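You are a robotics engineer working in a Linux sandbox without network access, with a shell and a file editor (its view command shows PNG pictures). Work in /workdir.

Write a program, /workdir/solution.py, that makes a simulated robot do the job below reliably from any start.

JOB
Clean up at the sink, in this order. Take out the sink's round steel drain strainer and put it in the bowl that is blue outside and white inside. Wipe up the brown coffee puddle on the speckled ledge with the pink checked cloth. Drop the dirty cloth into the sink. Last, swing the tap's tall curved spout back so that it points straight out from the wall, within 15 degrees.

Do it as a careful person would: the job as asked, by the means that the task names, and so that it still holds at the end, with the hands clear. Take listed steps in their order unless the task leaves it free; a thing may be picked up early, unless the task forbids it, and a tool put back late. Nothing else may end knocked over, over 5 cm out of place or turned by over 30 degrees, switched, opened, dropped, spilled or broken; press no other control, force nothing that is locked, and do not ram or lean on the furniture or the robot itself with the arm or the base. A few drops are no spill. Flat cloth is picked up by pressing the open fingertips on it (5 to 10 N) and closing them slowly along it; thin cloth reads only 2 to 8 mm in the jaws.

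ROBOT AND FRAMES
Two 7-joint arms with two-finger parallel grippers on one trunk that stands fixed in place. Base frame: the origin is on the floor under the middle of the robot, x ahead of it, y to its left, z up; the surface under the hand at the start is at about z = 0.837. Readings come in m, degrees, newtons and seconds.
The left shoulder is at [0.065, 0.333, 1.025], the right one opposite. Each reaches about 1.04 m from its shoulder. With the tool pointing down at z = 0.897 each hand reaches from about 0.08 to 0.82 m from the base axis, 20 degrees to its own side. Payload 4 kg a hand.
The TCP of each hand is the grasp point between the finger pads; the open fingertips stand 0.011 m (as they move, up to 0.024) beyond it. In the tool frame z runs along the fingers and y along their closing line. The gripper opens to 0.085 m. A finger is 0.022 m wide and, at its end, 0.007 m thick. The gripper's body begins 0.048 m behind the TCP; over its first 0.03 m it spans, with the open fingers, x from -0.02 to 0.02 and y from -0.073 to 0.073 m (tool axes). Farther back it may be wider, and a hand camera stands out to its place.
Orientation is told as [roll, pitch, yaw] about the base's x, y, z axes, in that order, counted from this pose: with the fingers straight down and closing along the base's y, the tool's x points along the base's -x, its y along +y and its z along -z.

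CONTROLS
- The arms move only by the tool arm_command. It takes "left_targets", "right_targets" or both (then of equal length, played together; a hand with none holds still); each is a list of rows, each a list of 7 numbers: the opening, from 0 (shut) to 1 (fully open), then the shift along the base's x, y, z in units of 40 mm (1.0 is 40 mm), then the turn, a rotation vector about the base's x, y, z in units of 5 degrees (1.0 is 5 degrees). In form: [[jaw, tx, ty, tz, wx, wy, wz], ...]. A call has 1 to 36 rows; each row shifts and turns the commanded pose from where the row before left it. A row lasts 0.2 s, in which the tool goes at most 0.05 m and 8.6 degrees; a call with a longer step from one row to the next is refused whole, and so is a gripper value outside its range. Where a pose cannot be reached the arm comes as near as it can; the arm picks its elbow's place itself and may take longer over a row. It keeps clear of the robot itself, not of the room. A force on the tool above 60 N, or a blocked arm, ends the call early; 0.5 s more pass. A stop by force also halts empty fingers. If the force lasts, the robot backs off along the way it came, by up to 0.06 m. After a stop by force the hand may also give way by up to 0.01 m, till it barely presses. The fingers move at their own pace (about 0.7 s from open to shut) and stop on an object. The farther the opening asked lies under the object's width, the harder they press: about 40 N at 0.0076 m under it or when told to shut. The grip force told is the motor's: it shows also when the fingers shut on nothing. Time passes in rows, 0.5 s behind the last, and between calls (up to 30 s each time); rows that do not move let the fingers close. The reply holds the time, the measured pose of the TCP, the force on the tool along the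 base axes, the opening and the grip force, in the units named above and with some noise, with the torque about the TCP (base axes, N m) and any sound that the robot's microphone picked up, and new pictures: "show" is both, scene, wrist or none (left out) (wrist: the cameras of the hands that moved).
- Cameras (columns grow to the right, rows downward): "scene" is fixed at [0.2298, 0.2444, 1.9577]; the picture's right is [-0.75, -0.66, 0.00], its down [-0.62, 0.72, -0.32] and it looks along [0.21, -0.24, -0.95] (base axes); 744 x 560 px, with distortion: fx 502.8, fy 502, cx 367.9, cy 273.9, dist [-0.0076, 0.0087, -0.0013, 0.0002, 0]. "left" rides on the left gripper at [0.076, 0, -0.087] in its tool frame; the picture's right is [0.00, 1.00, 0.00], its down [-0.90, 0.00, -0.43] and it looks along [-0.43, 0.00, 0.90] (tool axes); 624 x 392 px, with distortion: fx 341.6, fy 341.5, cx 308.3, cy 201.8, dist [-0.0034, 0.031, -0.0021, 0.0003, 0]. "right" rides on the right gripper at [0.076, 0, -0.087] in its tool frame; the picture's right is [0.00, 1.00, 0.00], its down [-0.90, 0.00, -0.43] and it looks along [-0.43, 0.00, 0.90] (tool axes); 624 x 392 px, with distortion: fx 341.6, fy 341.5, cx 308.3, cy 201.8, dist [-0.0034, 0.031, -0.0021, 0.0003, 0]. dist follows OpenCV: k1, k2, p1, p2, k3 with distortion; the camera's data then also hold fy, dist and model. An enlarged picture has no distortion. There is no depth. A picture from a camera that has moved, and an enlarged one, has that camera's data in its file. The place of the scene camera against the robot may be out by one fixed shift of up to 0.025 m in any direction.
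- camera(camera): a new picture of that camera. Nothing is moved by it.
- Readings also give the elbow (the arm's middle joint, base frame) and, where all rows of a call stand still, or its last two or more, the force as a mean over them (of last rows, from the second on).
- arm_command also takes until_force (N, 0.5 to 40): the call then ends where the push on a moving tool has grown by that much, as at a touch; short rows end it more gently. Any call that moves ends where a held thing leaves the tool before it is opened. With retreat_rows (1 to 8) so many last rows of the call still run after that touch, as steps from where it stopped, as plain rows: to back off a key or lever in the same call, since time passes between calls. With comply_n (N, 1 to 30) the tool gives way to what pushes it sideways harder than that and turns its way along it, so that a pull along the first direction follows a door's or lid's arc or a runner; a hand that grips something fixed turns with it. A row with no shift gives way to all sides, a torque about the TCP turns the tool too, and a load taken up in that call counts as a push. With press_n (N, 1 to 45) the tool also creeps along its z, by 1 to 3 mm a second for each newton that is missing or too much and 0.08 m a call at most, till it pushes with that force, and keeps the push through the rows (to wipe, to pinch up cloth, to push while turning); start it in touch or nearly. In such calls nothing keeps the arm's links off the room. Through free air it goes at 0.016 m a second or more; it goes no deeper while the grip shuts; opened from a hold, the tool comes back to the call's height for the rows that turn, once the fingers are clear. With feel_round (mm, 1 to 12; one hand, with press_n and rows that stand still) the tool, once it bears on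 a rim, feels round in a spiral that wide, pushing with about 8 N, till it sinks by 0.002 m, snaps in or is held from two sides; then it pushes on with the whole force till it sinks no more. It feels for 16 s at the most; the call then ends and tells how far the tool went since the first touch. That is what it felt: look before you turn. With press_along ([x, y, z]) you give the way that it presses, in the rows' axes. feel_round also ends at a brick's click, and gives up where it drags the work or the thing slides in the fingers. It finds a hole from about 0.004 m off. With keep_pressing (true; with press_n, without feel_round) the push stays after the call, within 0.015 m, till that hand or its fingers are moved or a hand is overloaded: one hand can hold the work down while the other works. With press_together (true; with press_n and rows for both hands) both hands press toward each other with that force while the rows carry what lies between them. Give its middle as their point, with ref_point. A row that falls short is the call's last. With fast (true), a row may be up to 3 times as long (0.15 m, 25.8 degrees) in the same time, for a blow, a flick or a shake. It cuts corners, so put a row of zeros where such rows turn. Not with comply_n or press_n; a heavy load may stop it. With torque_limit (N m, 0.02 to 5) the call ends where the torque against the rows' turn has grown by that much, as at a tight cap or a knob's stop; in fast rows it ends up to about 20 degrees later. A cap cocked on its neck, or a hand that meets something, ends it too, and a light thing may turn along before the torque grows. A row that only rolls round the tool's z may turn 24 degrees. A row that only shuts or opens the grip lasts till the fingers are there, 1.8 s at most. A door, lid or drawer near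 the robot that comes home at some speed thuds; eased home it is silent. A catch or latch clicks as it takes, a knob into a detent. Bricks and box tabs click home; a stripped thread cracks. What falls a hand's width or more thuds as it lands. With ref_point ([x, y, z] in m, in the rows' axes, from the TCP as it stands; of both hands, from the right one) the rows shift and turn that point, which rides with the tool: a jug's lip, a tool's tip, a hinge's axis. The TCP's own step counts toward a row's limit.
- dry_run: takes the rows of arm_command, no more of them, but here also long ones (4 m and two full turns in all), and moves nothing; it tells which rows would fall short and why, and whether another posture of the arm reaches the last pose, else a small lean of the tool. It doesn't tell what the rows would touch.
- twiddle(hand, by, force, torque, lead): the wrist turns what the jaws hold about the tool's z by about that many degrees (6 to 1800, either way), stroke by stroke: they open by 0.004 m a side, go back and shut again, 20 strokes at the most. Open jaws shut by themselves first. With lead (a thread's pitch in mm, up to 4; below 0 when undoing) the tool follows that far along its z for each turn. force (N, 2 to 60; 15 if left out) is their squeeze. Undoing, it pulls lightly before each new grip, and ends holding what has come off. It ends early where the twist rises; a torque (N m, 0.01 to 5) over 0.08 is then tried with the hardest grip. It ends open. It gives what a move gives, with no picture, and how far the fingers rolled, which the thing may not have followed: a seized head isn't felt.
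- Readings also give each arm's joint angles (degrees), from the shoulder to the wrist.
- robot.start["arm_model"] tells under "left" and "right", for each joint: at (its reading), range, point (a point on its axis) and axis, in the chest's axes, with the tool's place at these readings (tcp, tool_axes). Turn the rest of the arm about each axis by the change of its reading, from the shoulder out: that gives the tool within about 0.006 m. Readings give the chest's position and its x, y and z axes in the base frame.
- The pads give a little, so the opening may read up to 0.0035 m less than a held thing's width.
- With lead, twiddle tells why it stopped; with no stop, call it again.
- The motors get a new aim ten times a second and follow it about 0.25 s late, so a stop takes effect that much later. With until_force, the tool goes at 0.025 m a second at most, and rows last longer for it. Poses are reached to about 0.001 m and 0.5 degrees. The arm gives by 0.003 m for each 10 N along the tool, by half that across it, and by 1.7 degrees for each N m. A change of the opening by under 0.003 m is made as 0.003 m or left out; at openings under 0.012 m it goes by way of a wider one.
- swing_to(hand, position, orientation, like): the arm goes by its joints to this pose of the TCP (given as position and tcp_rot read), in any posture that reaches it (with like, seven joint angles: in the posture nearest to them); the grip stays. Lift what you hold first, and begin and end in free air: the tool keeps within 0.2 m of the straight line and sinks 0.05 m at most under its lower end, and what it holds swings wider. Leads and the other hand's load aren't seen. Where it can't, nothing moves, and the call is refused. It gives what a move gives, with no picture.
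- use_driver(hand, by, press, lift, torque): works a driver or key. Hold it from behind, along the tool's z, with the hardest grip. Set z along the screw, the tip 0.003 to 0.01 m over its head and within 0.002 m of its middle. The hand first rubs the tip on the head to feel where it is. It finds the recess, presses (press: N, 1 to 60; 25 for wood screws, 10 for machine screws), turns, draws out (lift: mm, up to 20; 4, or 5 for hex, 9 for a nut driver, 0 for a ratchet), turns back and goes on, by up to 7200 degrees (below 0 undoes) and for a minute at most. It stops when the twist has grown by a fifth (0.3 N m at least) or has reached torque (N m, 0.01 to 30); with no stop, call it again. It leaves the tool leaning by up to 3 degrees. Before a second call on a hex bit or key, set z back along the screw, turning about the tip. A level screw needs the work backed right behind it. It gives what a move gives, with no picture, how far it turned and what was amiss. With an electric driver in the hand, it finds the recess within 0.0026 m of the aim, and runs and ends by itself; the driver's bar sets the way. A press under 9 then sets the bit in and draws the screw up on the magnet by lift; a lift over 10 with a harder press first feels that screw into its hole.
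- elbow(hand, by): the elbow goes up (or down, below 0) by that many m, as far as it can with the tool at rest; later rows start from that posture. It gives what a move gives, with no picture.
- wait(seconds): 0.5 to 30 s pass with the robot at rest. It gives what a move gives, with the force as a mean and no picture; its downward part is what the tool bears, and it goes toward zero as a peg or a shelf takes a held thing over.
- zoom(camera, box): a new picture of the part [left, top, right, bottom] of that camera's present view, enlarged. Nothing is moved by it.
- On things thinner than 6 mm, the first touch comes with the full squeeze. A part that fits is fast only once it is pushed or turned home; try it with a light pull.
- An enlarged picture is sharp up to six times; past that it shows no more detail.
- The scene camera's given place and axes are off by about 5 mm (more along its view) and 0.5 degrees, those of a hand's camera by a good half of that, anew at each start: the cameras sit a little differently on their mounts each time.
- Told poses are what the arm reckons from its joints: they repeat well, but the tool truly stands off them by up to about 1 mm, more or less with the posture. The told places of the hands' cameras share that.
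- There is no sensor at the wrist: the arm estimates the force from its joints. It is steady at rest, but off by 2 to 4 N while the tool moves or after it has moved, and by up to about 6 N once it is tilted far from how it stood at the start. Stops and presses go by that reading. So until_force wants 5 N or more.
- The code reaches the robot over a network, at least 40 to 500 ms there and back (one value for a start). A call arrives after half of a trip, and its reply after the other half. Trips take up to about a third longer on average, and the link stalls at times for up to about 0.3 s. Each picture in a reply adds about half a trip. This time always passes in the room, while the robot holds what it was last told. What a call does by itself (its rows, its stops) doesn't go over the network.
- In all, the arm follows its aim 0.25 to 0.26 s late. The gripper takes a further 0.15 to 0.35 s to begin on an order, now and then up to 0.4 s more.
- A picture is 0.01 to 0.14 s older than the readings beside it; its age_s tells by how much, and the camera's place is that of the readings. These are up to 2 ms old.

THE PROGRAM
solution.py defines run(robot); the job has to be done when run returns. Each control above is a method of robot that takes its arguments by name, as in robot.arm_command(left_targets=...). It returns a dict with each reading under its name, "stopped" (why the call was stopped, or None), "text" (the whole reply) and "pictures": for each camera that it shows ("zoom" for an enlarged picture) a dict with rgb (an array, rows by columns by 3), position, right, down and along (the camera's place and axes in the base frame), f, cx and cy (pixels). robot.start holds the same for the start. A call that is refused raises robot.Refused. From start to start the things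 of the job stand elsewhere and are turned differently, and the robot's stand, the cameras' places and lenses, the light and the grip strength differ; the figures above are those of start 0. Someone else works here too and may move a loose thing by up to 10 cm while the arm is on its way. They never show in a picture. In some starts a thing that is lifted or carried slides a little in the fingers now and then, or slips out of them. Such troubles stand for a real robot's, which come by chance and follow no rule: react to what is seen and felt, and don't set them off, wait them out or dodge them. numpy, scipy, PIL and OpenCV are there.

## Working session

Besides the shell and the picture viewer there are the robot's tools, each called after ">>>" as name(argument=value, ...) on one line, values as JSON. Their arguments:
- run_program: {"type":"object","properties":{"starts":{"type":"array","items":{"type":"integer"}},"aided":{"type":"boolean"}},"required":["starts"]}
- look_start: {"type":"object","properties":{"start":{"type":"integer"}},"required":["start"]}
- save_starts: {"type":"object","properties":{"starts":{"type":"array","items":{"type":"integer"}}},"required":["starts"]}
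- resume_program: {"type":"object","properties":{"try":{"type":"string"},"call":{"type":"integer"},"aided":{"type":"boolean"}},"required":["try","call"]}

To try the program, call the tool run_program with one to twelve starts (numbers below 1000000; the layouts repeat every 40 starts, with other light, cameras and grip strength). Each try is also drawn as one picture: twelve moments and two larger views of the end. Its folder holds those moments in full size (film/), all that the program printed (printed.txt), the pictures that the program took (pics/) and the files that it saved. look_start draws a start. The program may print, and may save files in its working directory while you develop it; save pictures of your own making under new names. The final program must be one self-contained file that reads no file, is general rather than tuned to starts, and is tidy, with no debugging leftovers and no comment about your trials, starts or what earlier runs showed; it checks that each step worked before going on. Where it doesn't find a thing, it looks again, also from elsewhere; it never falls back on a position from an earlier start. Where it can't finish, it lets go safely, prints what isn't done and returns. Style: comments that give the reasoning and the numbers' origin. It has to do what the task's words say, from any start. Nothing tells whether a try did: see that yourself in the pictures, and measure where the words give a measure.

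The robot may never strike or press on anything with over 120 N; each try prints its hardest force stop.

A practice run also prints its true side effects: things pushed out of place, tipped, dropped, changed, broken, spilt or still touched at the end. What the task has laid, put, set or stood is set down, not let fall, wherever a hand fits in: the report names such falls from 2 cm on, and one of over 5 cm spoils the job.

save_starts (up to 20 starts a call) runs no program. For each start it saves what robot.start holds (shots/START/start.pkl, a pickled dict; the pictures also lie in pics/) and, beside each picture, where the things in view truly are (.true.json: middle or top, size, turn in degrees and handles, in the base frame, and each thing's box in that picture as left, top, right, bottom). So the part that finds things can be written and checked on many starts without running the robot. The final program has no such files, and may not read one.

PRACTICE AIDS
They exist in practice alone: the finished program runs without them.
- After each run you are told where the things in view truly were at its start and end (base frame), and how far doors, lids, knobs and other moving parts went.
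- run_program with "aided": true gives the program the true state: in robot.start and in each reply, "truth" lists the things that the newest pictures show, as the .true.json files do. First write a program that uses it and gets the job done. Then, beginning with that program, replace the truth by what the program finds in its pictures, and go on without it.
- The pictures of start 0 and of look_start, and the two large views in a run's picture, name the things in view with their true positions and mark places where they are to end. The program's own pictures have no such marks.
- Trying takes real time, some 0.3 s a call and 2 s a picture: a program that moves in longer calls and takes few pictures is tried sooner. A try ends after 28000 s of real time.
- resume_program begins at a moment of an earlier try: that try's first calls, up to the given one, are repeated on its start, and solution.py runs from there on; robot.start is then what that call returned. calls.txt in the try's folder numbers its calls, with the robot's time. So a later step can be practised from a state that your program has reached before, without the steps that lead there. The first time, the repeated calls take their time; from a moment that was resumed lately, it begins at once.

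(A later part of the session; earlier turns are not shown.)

>>> run_program(starts=[48,49,50,51,52,53,54,55], aided=true)

```text
start 48: the program ran to its end; ended at 200 s after 145 calls; force stops 0; side effects: strainer was dropped, not set down; sink strainer was let fall 14 cm into its place; picture: runs/014_start48/film.png
truly, at the start (base frame, m): sink strainer middle [0.843, 0.251, 0.62], turned -78.0 degrees; cereal bowl middle [0.51, -0.128, 0.871], turned 55.0 degrees; checked cloth middle [0.612, 0.163, 0.847], its own corners [[0.541, 0.113, 0.848], [0.537, 0.195, 0.842], [0.537, 0.197, 0.855], [0.534, 0.13, 0.852]], 19% lying open; sink top [0.839, 0.254, 0.643], turned -90.0 degrees; tap spout middle [1.049, 0.253, 1.075], turned to 45.0 degrees (shut 0.0, open 60.0)
truly, at the end (base frame, m): sink strainer middle [0.944, 0.19, 0.662], turned -78.0 degrees; cereal bowl middle [0.51, -0.128, 0.871], turned 55.0 degrees; checked cloth middle [0.612, 0.163, 0.847], its own corners [[0.541, 0.113, 0.848], [0.537, 0.195, 0.842], [0.537, 0.197, 0.855], [0.534, 0.13, 0.852]], 19% lying open; sink top [0.839, 0.254, 0.643], turned -90.0 degrees; tap spout middle [1.049, 0.253, 1.075], turned to 45.0 degrees (shut 0.0, open 60.0); cleaner spray trigger middle [0.42, -0.732, 1.014], turned to -0.0 degrees (shut 0.0, open 22.0); cleaner spray head middle [0.442, -0.74, 0.953], turned -20.0 degrees; mug middle [0.338, -0.739, 0.884], turned 70.0 degrees; sponge middle [0.34, -0.636, 0.853]; cleaner spray bottle middle [0.46, -0.746, 0.921], turned -20.0 degrees; top counter drawer middle [0.487, -0.364, 0.685], slid to 0.0 (shut 0.0, open 0.38); washing-up liquid middle [0.465, -0.846, 0.935], turned -110.0 degrees; sink plug middle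 [0.455, -0.636, 0.851], turned -90.0 degrees; tumbler middle [0.34, -0.853, 0.883], turned -90.0 degrees
truly, parts that move: tap spout turns from 0 (shut) to 60 (open) degrees: 45 at the start, 45 to 45 on the way, 45 at the end; cleaner spray trigger turns from 0 (shut) to 22 (open) degrees: -0 at the start, -0 to -0 on the way, -0 at the end; tap nozzle turns from 0 (shut) to 28 (open) degrees: -0 at the start, -0 to -0 on the way, -0 at the end; tap hose turns from 0 (shut) to 22 (open) degrees: -0 at the start, -0 to -0 on the way, -0 at the end; tap lever turns from 0 (shut) to 90 (open) degrees: 0 at the start, 0 to 0 on the way, 0 at the end; top counter drawer slides from 0 (shut) to 380 (open) mm: 0 at the start, 0 to 0 on the way, 0 at the end
Done: find the sink
DROP 1 from [0.841 0.254 0.699] row 5 of 21 hand [0.768 0.253 0.941] -> [([0.944, 0.19, 0.662], 2)]
Trying again: the held thing left the tool
Trying again: the strainer was not found
Trying again: the strainer was not found
Trying again: the strainer was not found
Trying again: the strainer was not found
Trying again: the strainer was not found
Not done: put the strainer in the bowl; wipe up the puddle; drop the cloth into the sink; swing the spout straight (the strainer was not found)

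start 49: the program ran to its end; ended at 102 s after 72 calls; force stops 0; side effects: bowl was pushed out of place; cloth was laid on the spill, not wiped over it; picture: runs/014_start49/film.png
truly, at the start (base frame, m): sink strainer middle [0.793, 0.251, 0.62], turned -78.0 degrees; cereal bowl middle [0.441, -0.127, 0.871], turned -71.0 degrees; checked cloth middle [0.562, 0.163, 0.847], its own corners [[0.491, 0.113, 0.848], [0.487, 0.195, 0.842], [0.487, 0.197, 0.855], [0.484, 0.13, 0.852]], 19% lying open; sink top [0.789, 0.254, 0.643], turned -90.0 degrees; tap spout middle [0.999, 0.253, 1.075], turned to 45.0 degrees (shut 0.0, open 60.0)
truly, at the end (base frame, m): sink strainer middle [0.409, -0.281, 0.873], turned -163.0 degrees; cereal bowl middle [0.408, -0.282, 0.871], turned -53.0 degrees; checked cloth middle [0.565, 0.162, 0.846], its own corners [[0.496, 0.111, 0.847], [0.49, 0.193, 0.842], [0.49, 0.194, 0.854], [0.488, 0.128, 0.852]], 19% lying open; sink top [0.789, 0.254, 0.643], turned -90.0 degrees; tap spout middle [0.999, 0.253, 1.075], turned to 45.0 degrees (shut 0.0, open 60.0); cleaner spray trigger middle [0.37, -0.769, 1.014], turned to -0.0 degrees (shut 0.0, open 22.0); cleaner spray head middle [0.392, -0.778, 0.953], turned -20.0 degrees; top counter drawer middle [0.437, -0.364, 0.685], slid to 0.0 (shut 0.0, open 0.38); nozzle cap middle [0.415, -0.884, 1.031], turned -110.0 degrees; cleaner spray bottle middle [0.41, -0.784, 0.921], turned -20.0 degrees; sponge middle [0.29, -0.674, 0.853]; mug middle [0.288, -0.776, 0.884], turned 70.0 degrees; sink plug middle [0.405, -0.674, 0.851], turned -90.0 degrees; washing-up liquid middle [0.415, -0.884, 0.935], turned -110.0 degrees
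truly, parts that move: tap spout turns from 0 (shut) to 60 (open) degrees: 45 at the start, 45 to 45 on the way, 45 at the end; cleaner spray trigger turns from 0 (shut) to 22 (open) degrees: -0 at the start, -0 to -0 on the way, -0 at the end; tap nozzle turns from 0 (shut) to 28 (open) degrees: -0 at the start, -0 to -0 on the way, -0 at the end; tap hose turns from 0 (shut) to 22 (open) degrees: -0 at the start, -0 to -0 on the way, -0 at the end; tap lever turns from 0 (shut) to 90 (open) degrees: 0 at the start, 0 to 0 on the way, 0 at the end; top counter drawer slides from 0 (shut) to 380 (open) mm: 0 at the start, 0 to 0 on the way, 0 at the end
Done: find the sink
DROP 1 from [0.79  0.254 0.698] row 6 of 21 hand [0.707 0.249 0.976] -> [([0.744, 0.25, 0.66], 2)]
Trying again: the held thing left the tool
DROP 2 from [0.744 0.252 0.739] row 5 of 19 hand [0.68  0.221 0.976] -> [([0.787, 0.258, 0.647], 54)]
Trying again: the held thing left the tool
Trying again: the left hand did not get where it was sent
Trying again: stopped in row 8 (left hand): the held thing left the tool; the commanded pose is now the measured one
Done: put the strainer in the bowl
Done: wipe up the puddle
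Done: drop the cloth into the sink
Done: swing the spout straight

start 50: the program ran to its end; ended at 235 s after 119 calls; force stops 0; side effects: none; picture: runs/014_start50/film.png
truly, at the start (base frame, m): sink strainer middle [0.793, 0.251, 0.62], turned -78.0 degrees; cereal bowl middle [0.298, -0.01, 0.871], turned 161.0 degrees; checked cloth middle [0.562, 0.163, 0.847], its own corners [[0.491, 0.113, 0.848], [0.487, 0.195, 0.842], [0.487, 0.197, 0.855], [0.484, 0.13, 0.852]], 19% lying open; sink top [0.789, 0.254, 0.643], turned -90.0 degrees; tap spout middle [0.999, 0.253, 1.075], turned to 45.0 degrees (shut 0.0, open 60.0)
truly, at the end (base frame, m): sink strainer middle [0.874, 0.278, 0.661], turned 155.0 degrees; cereal bowl middle [0.298, -0.01, 0.871], turned 161.0 degrees; checked cloth middle [0.562, 0.163, 0.847], its own corners [[0.491, 0.113, 0.848], [0.487, 0.195, 0.842], [0.487, 0.197, 0.855], [0.484, 0.13, 0.852]], 19% lying open; sink top [0.789, 0.254, 0.643], turned -90.0 degrees; tap spout middle [0.999, 0.253, 1.075], turned to 45.0 degrees (shut 0.0, open 60.0); cleaner spray head middle [0.392, -0.658, 0.953], turned -20.0 degrees; cleaner spray trigger middle [0.37, -0.649, 1.014], turned to -0.0 degrees (shut 0.0, open 22.0); nozzle cap middle [0.415, -0.764, 1.031], turned -110.0 degrees; cleaner spray bottle middle [0.41, -0.664, 0.921], turned -20.0 degrees; mug middle [0.288, -0.657, 0.884], turned 70.0 degrees; washing-up liquid middle [0.415, -0.764, 0.935], turned -110.0 degrees; sponge middle [0.29, -0.554, 0.853]; sink plug middle [0.405, -0.554, 0.851], turned -90.0 degrees; tumbler middle [0.29, -0.771, 0.883], turned -90.0 degrees; top counter drawer middle [0.437, -0.364, 0.685],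 slid to 0.0 (shut 0.0, open 0.38)
truly, parts that move: tap spout turns from 0 (shut) to 60 (open) degrees: 45 at the start, 45 to 45 on the way, 45 at the end; cleaner spray trigger turns from 0 (shut) to 22 (open) degrees: -0 at the start, -0 to -0 on the way, -0 at the end; tap nozzle turns from 0 (shut) to 28 (open) degrees: -0 at the start, -0 to -0 on the way, -0 at the end; tap hose turns from 0 (shut) to 22 (open) degrees: -0 at the start, -0 to -0 on the way, -0 at the end; tap lever turns from 0 (shut) to 90 (open) degrees: 0 at the start, 0 to 0 on the way, 0 at the end; top counter drawer slides from 0 (shut) to 380 (open) mm: 0 at the start, 0 to 0 on the way, 0 at the end
Done: find the sink
DROP 1 from [0.792 0.253 0.7  ] row 8 of 23 hand [0.638 0.222 0.978] -> [([0.874, 0.278, 0.661], 2)]
Trying again: the held thing left the tool
Trying again: the strainer was not found
Trying again: the strainer was not found
Trying again: the strainer was not found
Trying again: the strainer was not found
Trying again: the strainer was not found
Not done: put the strainer in the bowl; wipe up the puddle; drop the cloth into the sink; swing the spout straight (the strainer was not found)

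start 51: the program ran to its end; ended at 211 s after 117 calls; force stops 0; side effects: strainer was dropped, not set down; cloth was laid on the spill, not wiped over it; sink strainer was let fall 26 cm into its place; picture: runs/014_start51/film.png
truly, at the start (base frame, m): sink strainer middle [0.843, 0.301, 0.62], turned -78.0 degrees; cereal bowl middle [0.45, -0.199, 0.871], turned 137.0 degrees; checked cloth middle [0.612, 0.213, 0.847], its own corners [[0.541, 0.163, 0.848], [0.537, 0.245, 0.842], [0.537, 0.247, 0.855], [0.534, 0.18, 0.852]], 19% lying open; sink top [0.839, 0.304, 0.643], turned -90.0 degrees; tap spout middle [1.049, 0.303, 1.075], turned to 45.0 degrees (shut 0.0, open 60.0)
truly, at the end (base frame, m): sink strainer middle [0.778, 0.198, 0.661], turned -17.0 degrees; cereal bowl middle [0.45, -0.199, 0.871], turned 137.0 degrees; checked cloth middle [0.63, 0.213, 0.841], its own corners [[0.554, 0.169, 0.849], [0.556, 0.252, 0.842], [0.568, 0.253, 0.856], [0.555, 0.19, 0.854]], 17% lying open; sink top [0.839, 0.304, 0.643], turned -90.0 degrees; tap spout middle [1.049, 0.303, 1.075], turned to 45.0 degrees (shut 0.0, open 60.0); cleaner spray trigger middle [0.42, -0.732, 1.014], turned to -0.0 degrees (shut 0.0, open 22.0); cleaner spray head middle [0.442, -0.74, 0.953], turned -20.0 degrees; mug middle [0.338, -0.739, 0.884], turned 70.0 degrees; sponge middle [0.34, -0.636, 0.853]; cleaner spray bottle middle [0.46, -0.746, 0.921], turned -20.0 degrees; washing-up liquid middle [0.465, -0.846, 0.935], turned -110.0 degrees; sink plug middle [0.455, -0.636, 0.851], turned -90.0 degrees; tumbler middle [0.34, -0.853, 0.883], turned -90.0 degrees
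truly, parts that move: tap spout turns from 0 (shut) to 60 (open) degrees: 45 at the start, 45 to 45 on the way, 45 at the end; tap nozzle turns from 0 (shut) to 28 (open) degrees: -0 at the start, -0 to -0 on the way, -0 at the end; tap hose turns from 0 (shut) to 22 (open) degrees: -0 at the start, -0 to -0 on the way, -0 at the end; tap lever turns from 0 (shut) to 90 (open) degrees: 0 at the start, 0 to 0 on the way, 0 at the end; top counter drawer slides from 0 (shut) to 380 (open) mm: 0 at the start, 0 to 0 on the way, 0 at the end; cleaner spray trigger turns from 0 (shut) to 22 (open) degrees: -0 at the start, -0 to -0 on the way, -0 at the end
Done: find the sink
DROP 1 from [0.842 0.297 0.698] row 7 of 25 hand [0.736 0.27  0.977] -> [([0.867, 0.252, 0.66], 178)]
Trying again: the held thing left the tool
DROP 2 from [0.871 0.248 0.739] row 9 of 24 hand [0.667 0.175 0.98 ] -> [([0.773, 0.2, 0.662], 2)]
Trying again: the held thing left the tool
Trying again: the strainer was not found
Trying again: the strainer was not found
Trying again: the strainer was not found
Trying again: the strainer was not found
Not done: put the strainer in the bowl; wipe up the puddle; drop the cloth into the sink; swing the spout straight (the strainer was not found)

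start 52: the program ran to its end; ended at 89 s after 64 calls; force stops 0; side effects: none; picture: runs/014_start52/film.png
truly, at the start (base frame, m): sink strainer middle [0.793, 0.301, 0.62], turned -78.0 degrees; cereal bowl middle [0.367, -0.054, 0.871], turned -15.0 degrees; checked cloth middle [0.562, 0.213, 0.847], its own corners [[0.491, 0.163, 0.848], [0.487, 0.245, 0.842], [0.487, 0.247, 0.855], [0.484, 0.18, 0.852]], 19% lying open; sink top [0.789, 0.304, 0.643], turned -90.0 degrees; tap spout middle [0.999, 0.303, 1.075], turned to 45.0 degrees (shut 0.0, open 60.0)
truly, at the end (base frame, m): sink strainer middle [0.367, -0.051, 0.863], turned 74.0 degrees; cereal bowl middle [0.367, -0.054, 0.871], turned -15.0 degrees; checked cloth middle [0.562, 0.213, 0.847], its own corners [[0.491, 0.163, 0.848], [0.487, 0.245, 0.842], [0.487, 0.247, 0.855], [0.484, 0.18, 0.852]], 19% lying open; sink top [0.789, 0.304, 0.643], turned -90.0 degrees; tap spout middle [0.999, 0.303, 1.075], turned to 45.0 degrees (shut 0.0, open 60.0); cleaner spray head middle [0.392, -0.719, 0.953], turned -20.0 degrees; cleaner spray trigger middle [0.37, -0.71, 1.014], turned to -0.0 degrees (shut 0.0, open 22.0); nozzle cap middle [0.415, -0.825, 1.031], turned -110.0 degrees; cleaner spray bottle middle [0.41, -0.725, 0.921], turned -20.0 degrees; mug middle [0.288, -0.718, 0.884], turned 70.0 degrees; sponge middle [0.29, -0.615, 0.853]; washing-up liquid middle [0.415, -0.825, 0.935], turned -110.0 degrees; top counter drawer middle [0.437, -0.314, 0.685], slid to 0.0 (shut 0.0, open 0.38); sink plug middle [0.405, -0.615, 0.851], turned -90.0 degrees; tumbler middle [0.29, -0.832, 0.883], turned -90.0 degrees
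truly, parts that move: tap spout turns from 0 (shut) to 60 (open) degrees: 45 at the start, 45 to 45 on the way, 45 at the end; cleaner spray trigger turns from 0 (shut) to 22 (open) degrees: -0 at the start, -0 to -0 on the way, -0 at the end; tap nozzle turns from 0 (shut) to 28 (open) degrees: -0 at the start, -0 to -0 on the way, -0 at the end; tap hose turns from 0 (shut) to 22 (open) degrees: -0 at the start, -0 to -0 on the way, -0 at the end; tap lever turns from 0 (shut) to 90 (open) degrees: 0 at the start, 0 to 0 on the way, 0 at the end; top counter drawer slides from 0 (shut) to 380 (open) mm: 0 at the start, 0 to 0 on the way, 0 at the end
Done: find the sink
DROP 1 from [0.791 0.301 0.7  ] row 8 of 22 hand [0.647 0.25  0.978] -> [([0.721, 0.305, 0.66], 2)]
Trying again: the held thing left the tool
DROP 2 from [0.721 0.305 0.739] row 3 of 20 hand [0.707 0.306 0.936] -> [([0.728, 0.41, 0.661], 2)]
Trying again: the held thing left the tool
Done: put the strainer in the bowl
Done: wipe up the puddle
Done: drop the cloth into the sink
Done: swing the spout straight

start 53: the program ran to its end; ended at 91 s after 67 calls; force stops 0; side effects: strainer was dropped, not set down; sink strainer was let fall 26 cm into its place; picture: runs/014_start53/film.png
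truly, at the start (base frame, m): sink strainer middle [0.793, 0.301, 0.62], turned -78.0 degrees; cereal bowl middle [0.375, -0.253, 0.871], turned 93.0 degrees; checked cloth middle [0.562, 0.213, 0.847], its own corners [[0.491, 0.163, 0.848], [0.487, 0.245, 0.842], [0.487, 0.247, 0.855], [0.484, 0.18, 0.852]], 19% lying open; sink top [0.789, 0.304, 0.643], turned -90.0 degrees; tap spout middle [0.999, 0.303, 1.075], turned to 45.0 degrees (shut 0.0, open 60.0)
truly, at the end (base frame, m): sink strainer middle [0.8, 0.301, 0.646], turned 57.0 degrees; cereal bowl middle [0.375, -0.253, 0.871], turned 93.0 degrees; checked cloth middle [0.562, 0.213, 0.847], its own corners [[0.491, 0.163, 0.848], [0.487, 0.245, 0.842], [0.487, 0.247, 0.855], [0.484, 0.18, 0.852]], 19% lying open; sink top [0.789, 0.304, 0.643], turned -90.0 degrees; tap spout middle [0.999, 0.303, 1.075], turned to 45.0 degrees (shut 0.0, open 60.0); tap nozzle middle [0.878, 0.201, 1.048], turned to -0.0 degrees (shut 0.0, open 28.0); cleaner spray head middle [0.392, -0.721, 0.953], turned -20.0 degrees; cleaner spray trigger middle [0.37, -0.712, 1.014], turned to -0.0 degrees (shut 0.0, open 22.0); tap lever middle [0.959, 0.305, 0.96], turned to 0.0 degrees (shut 0.0, open 90.0); tap hose middle [0.956, 0.27, 1.183], turned to -0.0 degrees (shut 0.0, open 22.0); nozzle cap middle [0.415, -0.827, 1.031], turned -110.0 degrees; cleaner spray bottle middle [0.41, -0.727, 0.921], turned -20.0 degrees; mug middle [0.288, -0.719, 0.884], turned 70.0 degrees; sponge middle [0.29, -0.617, 0.853]; washing-up liquid middle [0.415, -0.827, 0.935], turned -110.0 degrees; sink plug middle [0.405, -0.617, 0.851], turned -90.0 degrees
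truly, parts that move: tap spout turns from 0 (shut) to 60 (open) degrees: 45 at the start, 45 to 45 on the way, 45 at the end; tap nozzle turns from 0 (shut) to 28 (open) degrees: -0 at the start, -0 to -0 on the way, -0 at the end; tap hose turns from 0 (shut) to 22 (open) degrees: -0 at the start, -0 to -0 on the way, -0 at the end; tap lever turns from 0 (shut) to 90 (open) degrees: 0 at the start, 0 to 0 on the way, 0 at the end; cleaner spray trigger turns from 0 (shut) to 22 (open) degrees: -0 at the start, -0 to -0 on the way, -0 at the end
Done: find the sink
DROP 1 from [0.791 0.302 0.7  ] row 7 of 26 hand [0.682 0.274 0.976] -> [([0.743, 0.315, 0.66], 2)]
Trying again: the held thing left the tool
DROP 2 from [0.743 0.316 0.739] row 5 of 24 hand [0.683 0.274 0.976] -> [([0.8, 0.301, 0.646], 36)]
Trying again: the held thing left the tool
Trying again: the strainer is no longer where it was seen
Trying again: the strainer is no longer where it was seen
Trying again: the strainer is no longer where it was seen
Trying again: the strainer is no longer where it was seen
Not done: put the strainer in the bowl; wipe up the puddle; drop the cloth into the sink; swing the spout straight (the strainer is no longer where it was seen)

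start 54: the program ran to its end; ended at 98 s after 53 calls; force stops 0; side effects: none; picture: runs/014_start54/film.png
truly, at the start (base frame, m): sink strainer middle [0.793, 0.201, 0.62], turned -78.0 degrees; cereal bowl middle [0.369, 0.006, 0.871], turned -53.0 degrees; checked cloth middle [0.562, 0.113, 0.847], its own corners [[0.491, 0.063, 0.848], [0.487, 0.145, 0.842], [0.487, 0.147, 0.855], [0.484, 0.08, 0.852]], 19% lying open; sink top [0.789, 0.204, 0.643], turned -90.0 degrees; tap spout middle [0.999, 0.203, 1.075], turned to 45.0 degrees (shut 0.0, open 60.0)
truly, at the end (base frame, m): sink strainer middle [0.37, 0.008, 0.863], turned -36.0 degrees; cereal bowl middle [0.369, 0.006, 0.871], turned -53.0 degrees; checked cloth middle [0.562, 0.113, 0.847], its own corners [[0.491, 0.063, 0.848], [0.487, 0.145, 0.842], [0.487, 0.147, 0.855], [0.484, 0.08, 0.852]], 19% lying open; sink top [0.789, 0.204, 0.643], turned -90.0 degrees; tap spout middle [0.999, 0.203, 1.075], turned to 45.0 degrees (shut 0.0, open 60.0); cleaner spray trigger middle [0.37, -0.787, 1.014], turned to -0.0 degrees (shut 0.0, open 22.0); cleaner spray head middle [0.392, -0.796, 0.953], turned -20.0 degrees; nozzle cap middle [0.415, -0.902, 1.031], turned -110.0 degrees; sponge middle [0.29, -0.692, 0.853]; cleaner spray bottle middle [0.41, -0.802, 0.921], turned -20.0 degrees; mug middle [0.288, -0.795, 0.884], turned 70.0 degrees; sink plug middle [0.405, -0.692, 0.851], turned -90.0 degrees
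truly, parts that move: tap spout turns from 0 (shut) to 60 (open) degrees: 45 at the start, 45 to 45 on the way, 45 at the end; tap nozzle turns from 0 (shut) to 28 (open) degrees: -0 at the start, -0 to -0 on the way, -0 at the end; tap hose turns from 0 (shut) to 22 (open) degrees: -0 at the start, -0 to -0 on the way, -0 at the end; tap lever turns from 0 (shut) to 90 (open) degrees: 0 at the start, 0 to 0 on the way, 0 at the end; cleaner spray trigger turns from 0 (shut) to 22 (open) degrees: -0 at the start, -0 to -0 on the way, -0 at the end
Done: find the sink
DROP 1 from [0.786 0.205 0.699] row 6 of 20 hand [0.698 0.209 0.975] -> [([0.785, 0.203, 0.646], 49)]
Trying again: the held thing left the tool
DROP 2 from [0.788 0.209 0.74 ] row 5 of 25 hand [0.74  0.209 0.867] -> [([0.803, 0.154, 0.66], 1)]
Trying again: the held thing left the tool
Done: put the strainer in the bowl
Done: wipe up the puddle
Done: drop the cloth into the sink
Done: swing the spout straight

start 55: the program ran to its end; ended at 191 s after 124 calls; force stops 0; side effects: strainer was dropped, not set down; sink strainer was let fall 11 cm into its place; picture: runs/014_start55/film.png
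truly, at the start (base frame, m): sink strainer middle [0.793, 0.251, 0.62], turned -78.0 degrees; cereal bowl middle [0.287, 0.048, 0.871], turned 7.0 degrees; checked cloth middle [0.562, 0.163, 0.847], its own corners [[0.491, 0.113, 0.848], [0.487, 0.195, 0.842], [0.487, 0.197, 0.855], [0.484, 0.13, 0.852]], 19% lying open; sink top [0.789, 0.254, 0.643], turned -90.0 degrees; tap spout middle [0.999, 0.253, 1.075], turned to 45.0 degrees (shut 0.0, open 60.0)
truly, at the end (base frame, m): sink strainer middle [0.894, 0.273, 0.679], turned -89.0 degrees; cereal bowl middle [0.287, 0.048, 0.871], turned 7.0 degrees; checked cloth middle [0.562, 0.163, 0.847], its own corners [[0.491, 0.113, 0.848], [0.487, 0.195, 0.842], [0.487, 0.197, 0.855], [0.484, 0.13, 0.852]], 19% lying open; sink top [0.789, 0.254, 0.643], turned -90.0 degrees; tap spout middle [0.999, 0.253, 1.075], turned to 45.0 degrees (shut 0.0, open 60.0); cleaner spray head middle [0.392, -0.682, 0.953], turned -20.0 degrees; cleaner spray trigger middle [0.37, -0.673, 1.014], turned to -0.0 degrees (shut 0.0, open 22.0); nozzle cap middle [0.415, -0.788, 1.031], turned -110.0 degrees; cleaner spray bottle middle [0.41, -0.688, 0.921], turned -20.0 degrees; mug middle [0.288, -0.68, 0.884], turned 70.0 degrees; washing-up liquid middle [0.415, -0.788, 0.935], turned -110.0 degrees; sponge middle [0.29, -0.578, 0.853]; sink plug middle [0.405, -0.578, 0.851], turned -90.0 degrees; tumbler middle [0.29, -0.795, 0.883], turned -90.0 degrees; top counter drawer middle [0.437, -0.364, 0.685], slid to 0.0 (shut 0.0, open 0.38)
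truly, parts that move: tap spout turns from 0 (shut) to 60 (open) degrees: 45 at the start, 45 to 45 on the way, 45 at the end; tap nozzle turns from 0 (shut) to 28 (open) degrees: -0 at the start, -0 to -0 on the way, -0 at the end; tap hose turns from 0 (shut) to 22 (open) degrees: -0 at the start, -0 to -0 on the way, -0 at the end; tap lever turns from 0 (shut) to 90 (open) degrees: 0 at the start, 0 to 0 on the way, 0 at the end; top counter drawer slides from 0 (shut) to 380 (open) mm: 0 at the start, 0 to 0 on the way, 0 at the end; cleaner spray trigger turns from 0 (shut) to 22 (open) degrees: -0 at the start, -0 to -0 on the way, -0 at the end
Done: find the sink
DROP 1 from [0.792 0.25  0.698] row 8 of 22 hand [0.634 0.224 0.979] -> [([0.793, 0.251, 0.62], 0)]
Trying again: the held thing left the tool
DROP 2 from [0.791 0.251 0.7  ] row 3 of 22 hand [0.739 0.252 0.872] -> [([0.904, 0.32, 0.679], 73)]
Trying again: the held thing left the tool
Trying again: the strainer was not found
Trying again: the strainer was not found
Trying again: the strainer was not found
Trying again: the strainer was not found
Not done: put the strainer in the bowl; wipe up the puddle; drop the cloth into the sink; swing the spout straight (the strainer was not found)
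```

```bash
cd /workdir
for s in 48 50 51; do echo == $s; awk '/DROP/{n=0; buf=""} {if(n<16 && $0!~/truth/){buf=buf "\n" substr($0,1,150); n++}} END{print buf}' runs/014_start$s/log.txt; done
```

```text
== 48

** DROP 1 from [0.841 0.254 0.699] row 5 of 21 hand [0.768 0.253 0.941] -> [([0.944, 0.19, 0.662], 2)]
** Trying again: the held thing left the tool
  #20 arm_command left n=3 {} t=36.6 p=[0.7366, 0.2641, 0.9752] r=[0.1, 25.1, 174.4] q=[ 7 37  3 73 -3 45  2] F=[0.0, 0.2, -1.2] gap=0.0241 gf=0.1 rea
  #21 camera {'camera': 'left'} t=36.6
     find_hole_patterns -> ([0.9471 0.1928 0.643 ], [0.9335 0.1984 0.677 ]) [0.7s]
  #22 zoom {'camera': 'left', 'box': [293, 0, 402, 110]} t=36.6
     find_hole_patterns -> ([0.9467 0.1932 0.643 ], [0.9331 0.198  0.677 ]) [0.1s]
     fit_hole_pattern -> (0.422, [0.9414 0.1953 0.6565]) [0.0s]
     fit_hole_pattern -> (0.403, [0.9411 0.1954 0.6574]) [0.0s]
  #23 zoom {'camera': 'left', 'box': [288, 0, 406, 114]} t=36.6
     find_hole_patterns -> ([0.9467 0.1932 0.643 ], [0.9331 0.198  0.677 ]) [0.1s]
     fit_hole_pattern -> (0.426, [0.9411 0.1954 0.6571]) [0.0s]
     fit_hole_pattern -> (0.410, [0.941  0.1954 0.6573]) [0.0s]
  #24 zoom {'camera': 'left', 'box': [254, 84, 361, 192]} t=36.6
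     find_hole_patterns -> () [0.1s]
     find_on_edge -> None [0.2s]
== 50

** DROP 1 from [0.792 0.253 0.7  ] row 8 of 23 hand [0.638 0.222 0.978] -> [([0.874, 0.278, 0.661], 2)]
** Trying again: the held thing left the tool
  #20 arm_command left n=3 {} t=46.3 p=[0.6873, 0.2691, 0.9749] r=[0.2, 24.7, 174.4] q=[ 7 31  3 84 -3 41  2] F=[1.1, 1.2, 0.2] gap=0.024 gf=0.1 real=
  #21 camera {'camera': 'left'} t=46.3
     find_hole_patterns -> () [0.6s]
  #22 zoom {'camera': 'left', 'box': [254, 84, 361, 192]} t=46.3
     find_hole_patterns -> () [0.1s]
     find_on_edge -> None [0.2s]
  #23 arm_command left n=2 {} t=49.9 p=[0.6865, 0.2693, 0.9751] r=[0.0, 25.3, 174.8] q=[ 8 30  3 85 -3 40  2] F=[1.5, 0.2, -0.6] gap=0.024 gf=0.1 real
  #24 camera {'camera': 'left'} t=49.9
     find_hole_patterns -> () [0.6s]
  #25 zoom {'camera': 'left', 'box': [255, 86, 362, 194]} t=49.9
     find_hole_patterns -> () [0.1s]
     find_on_edge -> None [0.2s]
  #26 arm_command left n=11 {} t=55.5 p=[0.3422, 0.2723, 1.0869] r=[0.1, 25.0, 168.7] q=[  9 -21  -1 120  -1  56   1] F=[0.7, 2.5, 0.7] gap=0.024 gf=0
  #27 camera {'camera': 'left'} t=55.5
== 51

** DROP 2 from [0.871 0.248 0.739] row 9 of 24 hand [0.667 0.175 0.98 ] -> [([0.773, 0.2, 0.662], 2)]
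** Trying again: the held thing left the tool
  #33 arm_command left n=5 {} t=67.0 p=[0.7371, 0.3058, 0.9754] r=[0.1, 25.1, 178.0] q=[ 4 36  3 73 -3 45  2] F=[-0.5, -1.2, -0.6] gap=0.0242 gf=0.1 r
  #34 camera {'camera': 'left'} t=67.0
     find_hole_patterns -> () [0.7s]
  #35 zoom {'camera': 'left', 'box': [254, 86, 361, 193]} t=67.0
     find_hole_patterns -> () [0.1s]
     find_on_edge -> None [0.2s]
  #36 arm_command left n=2 {} t=70.0 p=[0.7369, 0.3047, 0.975] r=[0.1, 25.1, 177.9] q=[ 4 36  3 74 -3 45  2] F=[-0.3, -1.4, -0.3] gap=0.0242 gf=0.2 re
  #37 camera {'camera': 'left'} t=70.0
     find_hole_patterns -> () [0.7s]
  #38 zoom {'camera': 'left', 'box': [253, 85, 360, 193]} t=70.0
     find_hole_patterns -> () [0.1s]
     find_on_edge -> None [0.2s]
  #39 arm_command left n=12 {} t=75.1 p=[0.3417, 0.2723, 1.0865] r=[-0.4, 24.8, 168.3] q=[  6 -21  -3 120  -2  56   3] F=[1.3, -0.8, -0.3] gap=0.0242 
  #40 camera {'camera': 'left'} t=75.1
```

```bash
cd /workdir; awk '/DROP 2/{f=1} f' runs/014_start49/log.txt | grep -v "find_hole\|blueness" | sed 's/(.cloth.*//; s/real=[0-9]* //' | cut -c1-215 | head -62
```

```text
** DROP 2 from [0.744 0.252 0.739] row 5 of 19 hand [0.68  0.221 0.976] -> [([0.787, 0.258, 0.647], 54)]
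** Trying again: the held thing left the tool
  #33 arm_command left n=3 {} t=51.4 p=[0.6879, 0.2621, 0.976] r=[-0.2, 24.6, 174.0] q=[ 8 31  3 83 -3 41  2] F=[1.7, -1.4, 1.3] gap=0.024 gf=0.1 
       truth: [('strainer', [0.787, 0.258, 0.647], 54, 108.0), ('bowl', [0.441, -0.127, 0.871], 0, -71.0), 
  #34 camera {'camera': 'left'} t=51.4
       truth: [('strainer', [0.787, 0.258, 0.647], 54, 108.0), ('bowl', [0.441, -0.127, 0.871], 0, -71.0), 
  #35 zoom {'camera': 'left', 'box': [256, 83, 363, 190]} t=51.4
     find_on_edge -> 130 [0.2s]
  #36 arm_command left n=15 {} t=56.1 p=[0.7975, 0.2496, 0.7198] r=[11.8, 11.2, -139.3] q=[ 11  68  12  55 -16  42 -37] F=[-0.5, -1.6, 1.4] gap=0.0852 gf=0.0 
       truth: [('strainer', [0.787, 0.258, 0.647], 54, 108.0), ('bowl', [0.441, -0.127, 0.871], 0, -71.0), 
  #37 arm_command left n=9 {'until_force': 8.0} t=58.7 p=[0.7975, 0.251, 0.6853] r=[11.6, 11.2, -139.3] q=[ 10  71  11  54 -16  40 -37] F=[0.2, -0.4, 3.5] gap=0.0852 gf=0.0 stopped in row 9 (left hand): the force on
       truth: [('strainer', [0.787, 0.258, 0.647], 53, 107.0), ('bowl', [0.441, -0.127, 0.871], 0, -71.0), 
  #38 arm_command left n=3 {'until_force': 8.0} t=60.0 p=[0.7974, 0.251, 0.6845] r=[11.5, 11.2, -139.2] q=[ 11  71  12  54 -16  40 -37] F=[-0.1, 0.7, 4.2] gap=0.0852 gf=0.2 stopped in row 3 (left hand): the force on
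       truth: [('strainer', [0.787, 0.258, 0.647], 52, 107.0), ('bowl', [0.441, -0.127, 0.871], 0, -71.0), 
  #39 arm_command left n=2 {} t=61.1 p=[0.7975, 0.2497, 0.6878] r=[11.8, 11.3, -139.1] q=[ 10  71  11  54 -16  40 -37] F=[2.9, -1.2, 2.1] gap=0.0852 gf=0.1 
       truth: [('strainer', [0.787, 0.258, 0.647], 53, 107.0), ('bowl', [0.441, -0.127, 0.871], 0, -71.0), 
  #40 arm_command left n=2 {} t=63.1 p=[0.7791, 0.2719, 0.6919] r=[7.6, 9.6, -139.5] q=[ 10  70  13  54 -15  45 -38] F=[-23.9, 17.2, 20.3] gap=0.024 gf=31.6 
       truth: [('strainer', [0.788, 0.258, 0.646], 52, 107.0), ('bowl', [0.441, -0.127, 0.871], 0, -71.0), 
  #41 arm_command left n=7 {} t=65.1 p=[0.7978, 0.2499, 0.7532] r=[11.7, 11.3, -139.1] q=[ 11  65  12  54 -15  46 -38] F=[0.5, -0.9, -0.9] gap=0.0027 gf=27.2 
       truth: [('strainer', [0.79, 0.251, 0.692], 80, 72.0), ('bowl', [0.441, -0.127, 0.871], 0, -71.0), 
** Trying again: the left hand did not get where it was sent
  #42 camera {'camera': 'scene'} t=65.1
       truth: [('strainer', [0.79, 0.251, 0.691], 80, 72.0), ('bowl', [0.441, -0.127, 0.871], 0, -71.0), 
     find_bowls -> ([ 0.4401 -0.1024  0.905 ]) [0.1s]
  #43 arm_command left n=20 {} t=69.9 p=[0.4108, -0.0685, 0.9949] r=[0.4, 19.7, 131.5] q=[ 39  20 -13  95   6  45  -5] F=[0.3, 2.3, 0.6] gap=0.0033 gf=26.8 
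       truth: [('strainer', [0.427, -0.059, 0.936], 93, -73.0), ('bowl', [0.423, -0.165, 0.871], 0, -58.0), 
  #44 camera {'camera': 'left'} t=69.9
       truth: [('strainer', [0.427, -0.059, 0.936], 93, -73.0), ('bowl', [0.423, -0.165, 0.871], 0, -58.0), 
     find_bowls -> ([ 0.426 -0.162  0.905]) [0.3s]
  #45 arm_command left n=3 {} t=71.5 p=[0.3985, -0.1259, 0.9952] r=[-0.4, 20.3, 126.6] q=[ 45  25 -13  89   9  47  -8] F=[1.2, 1.2, 3.5] gap=0.0033 gf=27.4 
       truth: [('strainer', [0.417, -0.117, 0.937], 96, -94.0), ('bowl', [0.414, -0.222, 0.871], 0, -55.0), 
  #46 camera {'camera': 'left'} t=71.5
       truth: [('strainer', [0.417, -0.117, 0.937], 96, -94.0), ('bowl', [0.414, -0.222, 0.871], 0, -55.0), 
     find_bowls -> ([ 0.418 -0.222  0.905]) [0.3s]
  #47 arm_command left n=3 {} t=73.1 p=[0.3936, -0.1842, 0.9948] r=[0.0, 19.8, 123.0] q=[ 48  31 -14  79  10  52  -7] F=[2.1, 1.2, 1.1] gap=0.0033 gf=26.9 
       truth: [('strainer', [0.412, -0.176, 0.936], 95, -90.0), ('bowl', [0.407, -0.283, 0.871], 0, -53.0), 
  #48 camera {'camera': 'left'} t=73.1
       truth: [('strainer', [0.412, -0.176, 0.936], 95, -90.0), ('bowl', [0.407, -0.283, 0.871], 0, -53.0), 
     find_bowls -> ([ 0.411 -0.282  0.905]) [0.3s]
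  #49 arm_command left n=13 {} t=75.5 p=[0.3616, 0.1005, 1.0522] r=[-0.2, 23.4, 151.3] q=[ 35  -5  -5 115   6  47 -15] F=[0.3, -0.1, 0.5] gap=0.0 gf=26.1 stopped in row 8 (left hand): the held thing left the tool; t
     text: heard: thud
       truth: [('strainer', [0.485, 0.237, 0.863], 169, -117.0), ('bowl', [0.407, -0.283, 0.871], 0, -53.0), 
** Trying again: stopped in row 8 (left hand): the held thing left the tool; the commanded pose is now the measured one
  #50 arm_command left n=4 {} t=76.9 p=[0.274, 0.167, 1.0867] r=[0.1, 25.1, 143.0] q=[ 37 -24   0 122   0  57   0] F=[1.5, -0.6, 2.0] gap=0.024 gf=0.1 
       truth: [('strainer', [0.475, 0.245, 0.861], 172, -113.0), ('bowl', [0.407, -0.283, 0.871], 0, -53.0), 
  #51 camera {'camera': 'left'} t=76.9
       truth: [('strainer', [0.475, 0.245, 0.861], 172, -113.0), ('bowl', [0.407, -0.283, 0.871], 0, -53.0), 
  #52 zoom {'camera': 'left', 'box': [31, 36, 184, 188]} t=76.9
     fit_hole_pattern -> (0.804, [0.4717 0.2462 0.8812]) [0.0s]
     fit_hole_pattern -> (0.796, [0.4717 0.2462 0.8811]) [0.0s]
  #53 arm_command left n=8 {} t=80.1 p=[0.4857, 0.2437, 0.9808] r=[-0.1, -0.2, 168.3] q=[24 21 18 94 -7 66  7] F=[0.3, 0.9, 0.9] gap=0.024 gf=0.0 
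       truth: [('strainer', [0.475, 0.245, 0.861], 172, -113.0), ('bowl', [0.407, -0.283, 0.871], 0, -53.0), 
  #54 camera {'camera': 'left'} t=80.1
       truth: [('strainer', [0.475, 0.245, 0.861], 172, -113.0), ('bowl', [0.407, -0.283, 0.871], 0, -53.0), 
  #55 zoom {'camera': 'left', 'box': [192, 81, 427, 294]} t=80.1
     fit_hole_pattern -> (0.828, [0.4731 0.2488 0.8733]) [0.0s]
     fit_hole_pattern -> (0.820, [0.473  0.2488 0.8731]) [0.0s]
  #56 arm_command left n=3 {} t=82.2 p=[0.4729, 0.2489, 0.9139] r=[-0.1, 0.1, 168.9] q=[ 24  24  18 104  -9  54   9] F=[2.4, 0.1, 2.3] gap=0.0852 gf=0.1 
       truth: [('strainer', [0.475, 0.245, 0.861], 172, -113.0), ('bowl', [0.407, -0.283, 0.871], 0, -53.0), 
  #57 arm_command left n=10 {'until_force': 8.0} t=84.8 p=[0.4729, 0.2487, 0.8678] r=[-0.1, 0.0, 168.9] q=[ 23  28  17 107 -11  46  11] F=[1.9, 1.2, 0.6] gap=0.0852 gf=0.1 
       truth: [('strainer', [0.475, 0.245, 0.861], 172, -113.0), ('bowl', [0.407, -0.283, 0.871], 0, -53.0), 
  #58 arm_command left n=2 {} t=86.9 p=[0.4726, 0.2488, 0.8676] r=[-0.1, 0.0, 168.9] q=[ 23  28  17 107 -11  46  11] F=[1.8, 1.3, 0.6] gap=0.0672 gf=32.1 
```

```bash
cd /workdir && ls dev runs | head -120 && wc -l dev/p*.py && cat dev/build.sh
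```

```text
dev:
a.jpg
build.sh
dbg.py
drop_probe.py
geo.py
lib0.py
m.py
mont.py
only_strainer.py
p1.py
p1_v1.py
p2.py
p3.py
p4.py
p4_v1.py
scene_0.jpg
scene_12.jpg
scene_18.jpg
scene_24.jpg
scene_30.jpg
scene_36.jpg
scene_6.jpg
summ.py
summ2.py
t1.py
t10.py
t11.py
t12.py
t13.py
t14.py
t15.py
t16.py
t17.py
t18.py
t19.py
t2.py
t20.py
t3.py
t4.py
t5.py
t6.py
t7.py
t8.py
t9.py
vis.py

runs:
003_start8
004_start12
005_start17
006_start17
007_start17
008_start17
009_start17
010_start0
010_start1
010_start5
010_start8
011_start10
011_start11
011_start13
011_start14
011_start15
011_start16
011_start2
011_start3
011_start4
011_start6
011_start7
011_start9
012_start10
012_start14
012_start15
012_start18
012_start19
012_start21
012_start22
012_start26
012_start27
012_start30
012_start37
012_start38
013_start40
013_start41
013_start42
013_start43
013_start44
013_start45
013_start46
013_start47
014_start48
014_start49
014_start50
014_start51
014_start52
014_start53
014_start54
014_start55
  320 dev/p1.py
  296 dev/p1_v1.py
  133 dev/p2.py
  164 dev/p3.py
  443 dev/p4.py
  419 dev/p4_v1.py
 1775 total
#!/bin/bash
# build.sh [final|extra files...]
cd /workdir
cat dev/p1.py dev/p2.py dev/p3.py dev/p4.py > dev/vis.py
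if [ "$1" = final ]; then cp dev/vis.py solution.py; else cat dev/vis.py dev/dbg.py "$@" > solution.py; fi
python3 -c "import ast;ast.parse(open('/workdir/solution.py').read())" && wc -l solution.py
```

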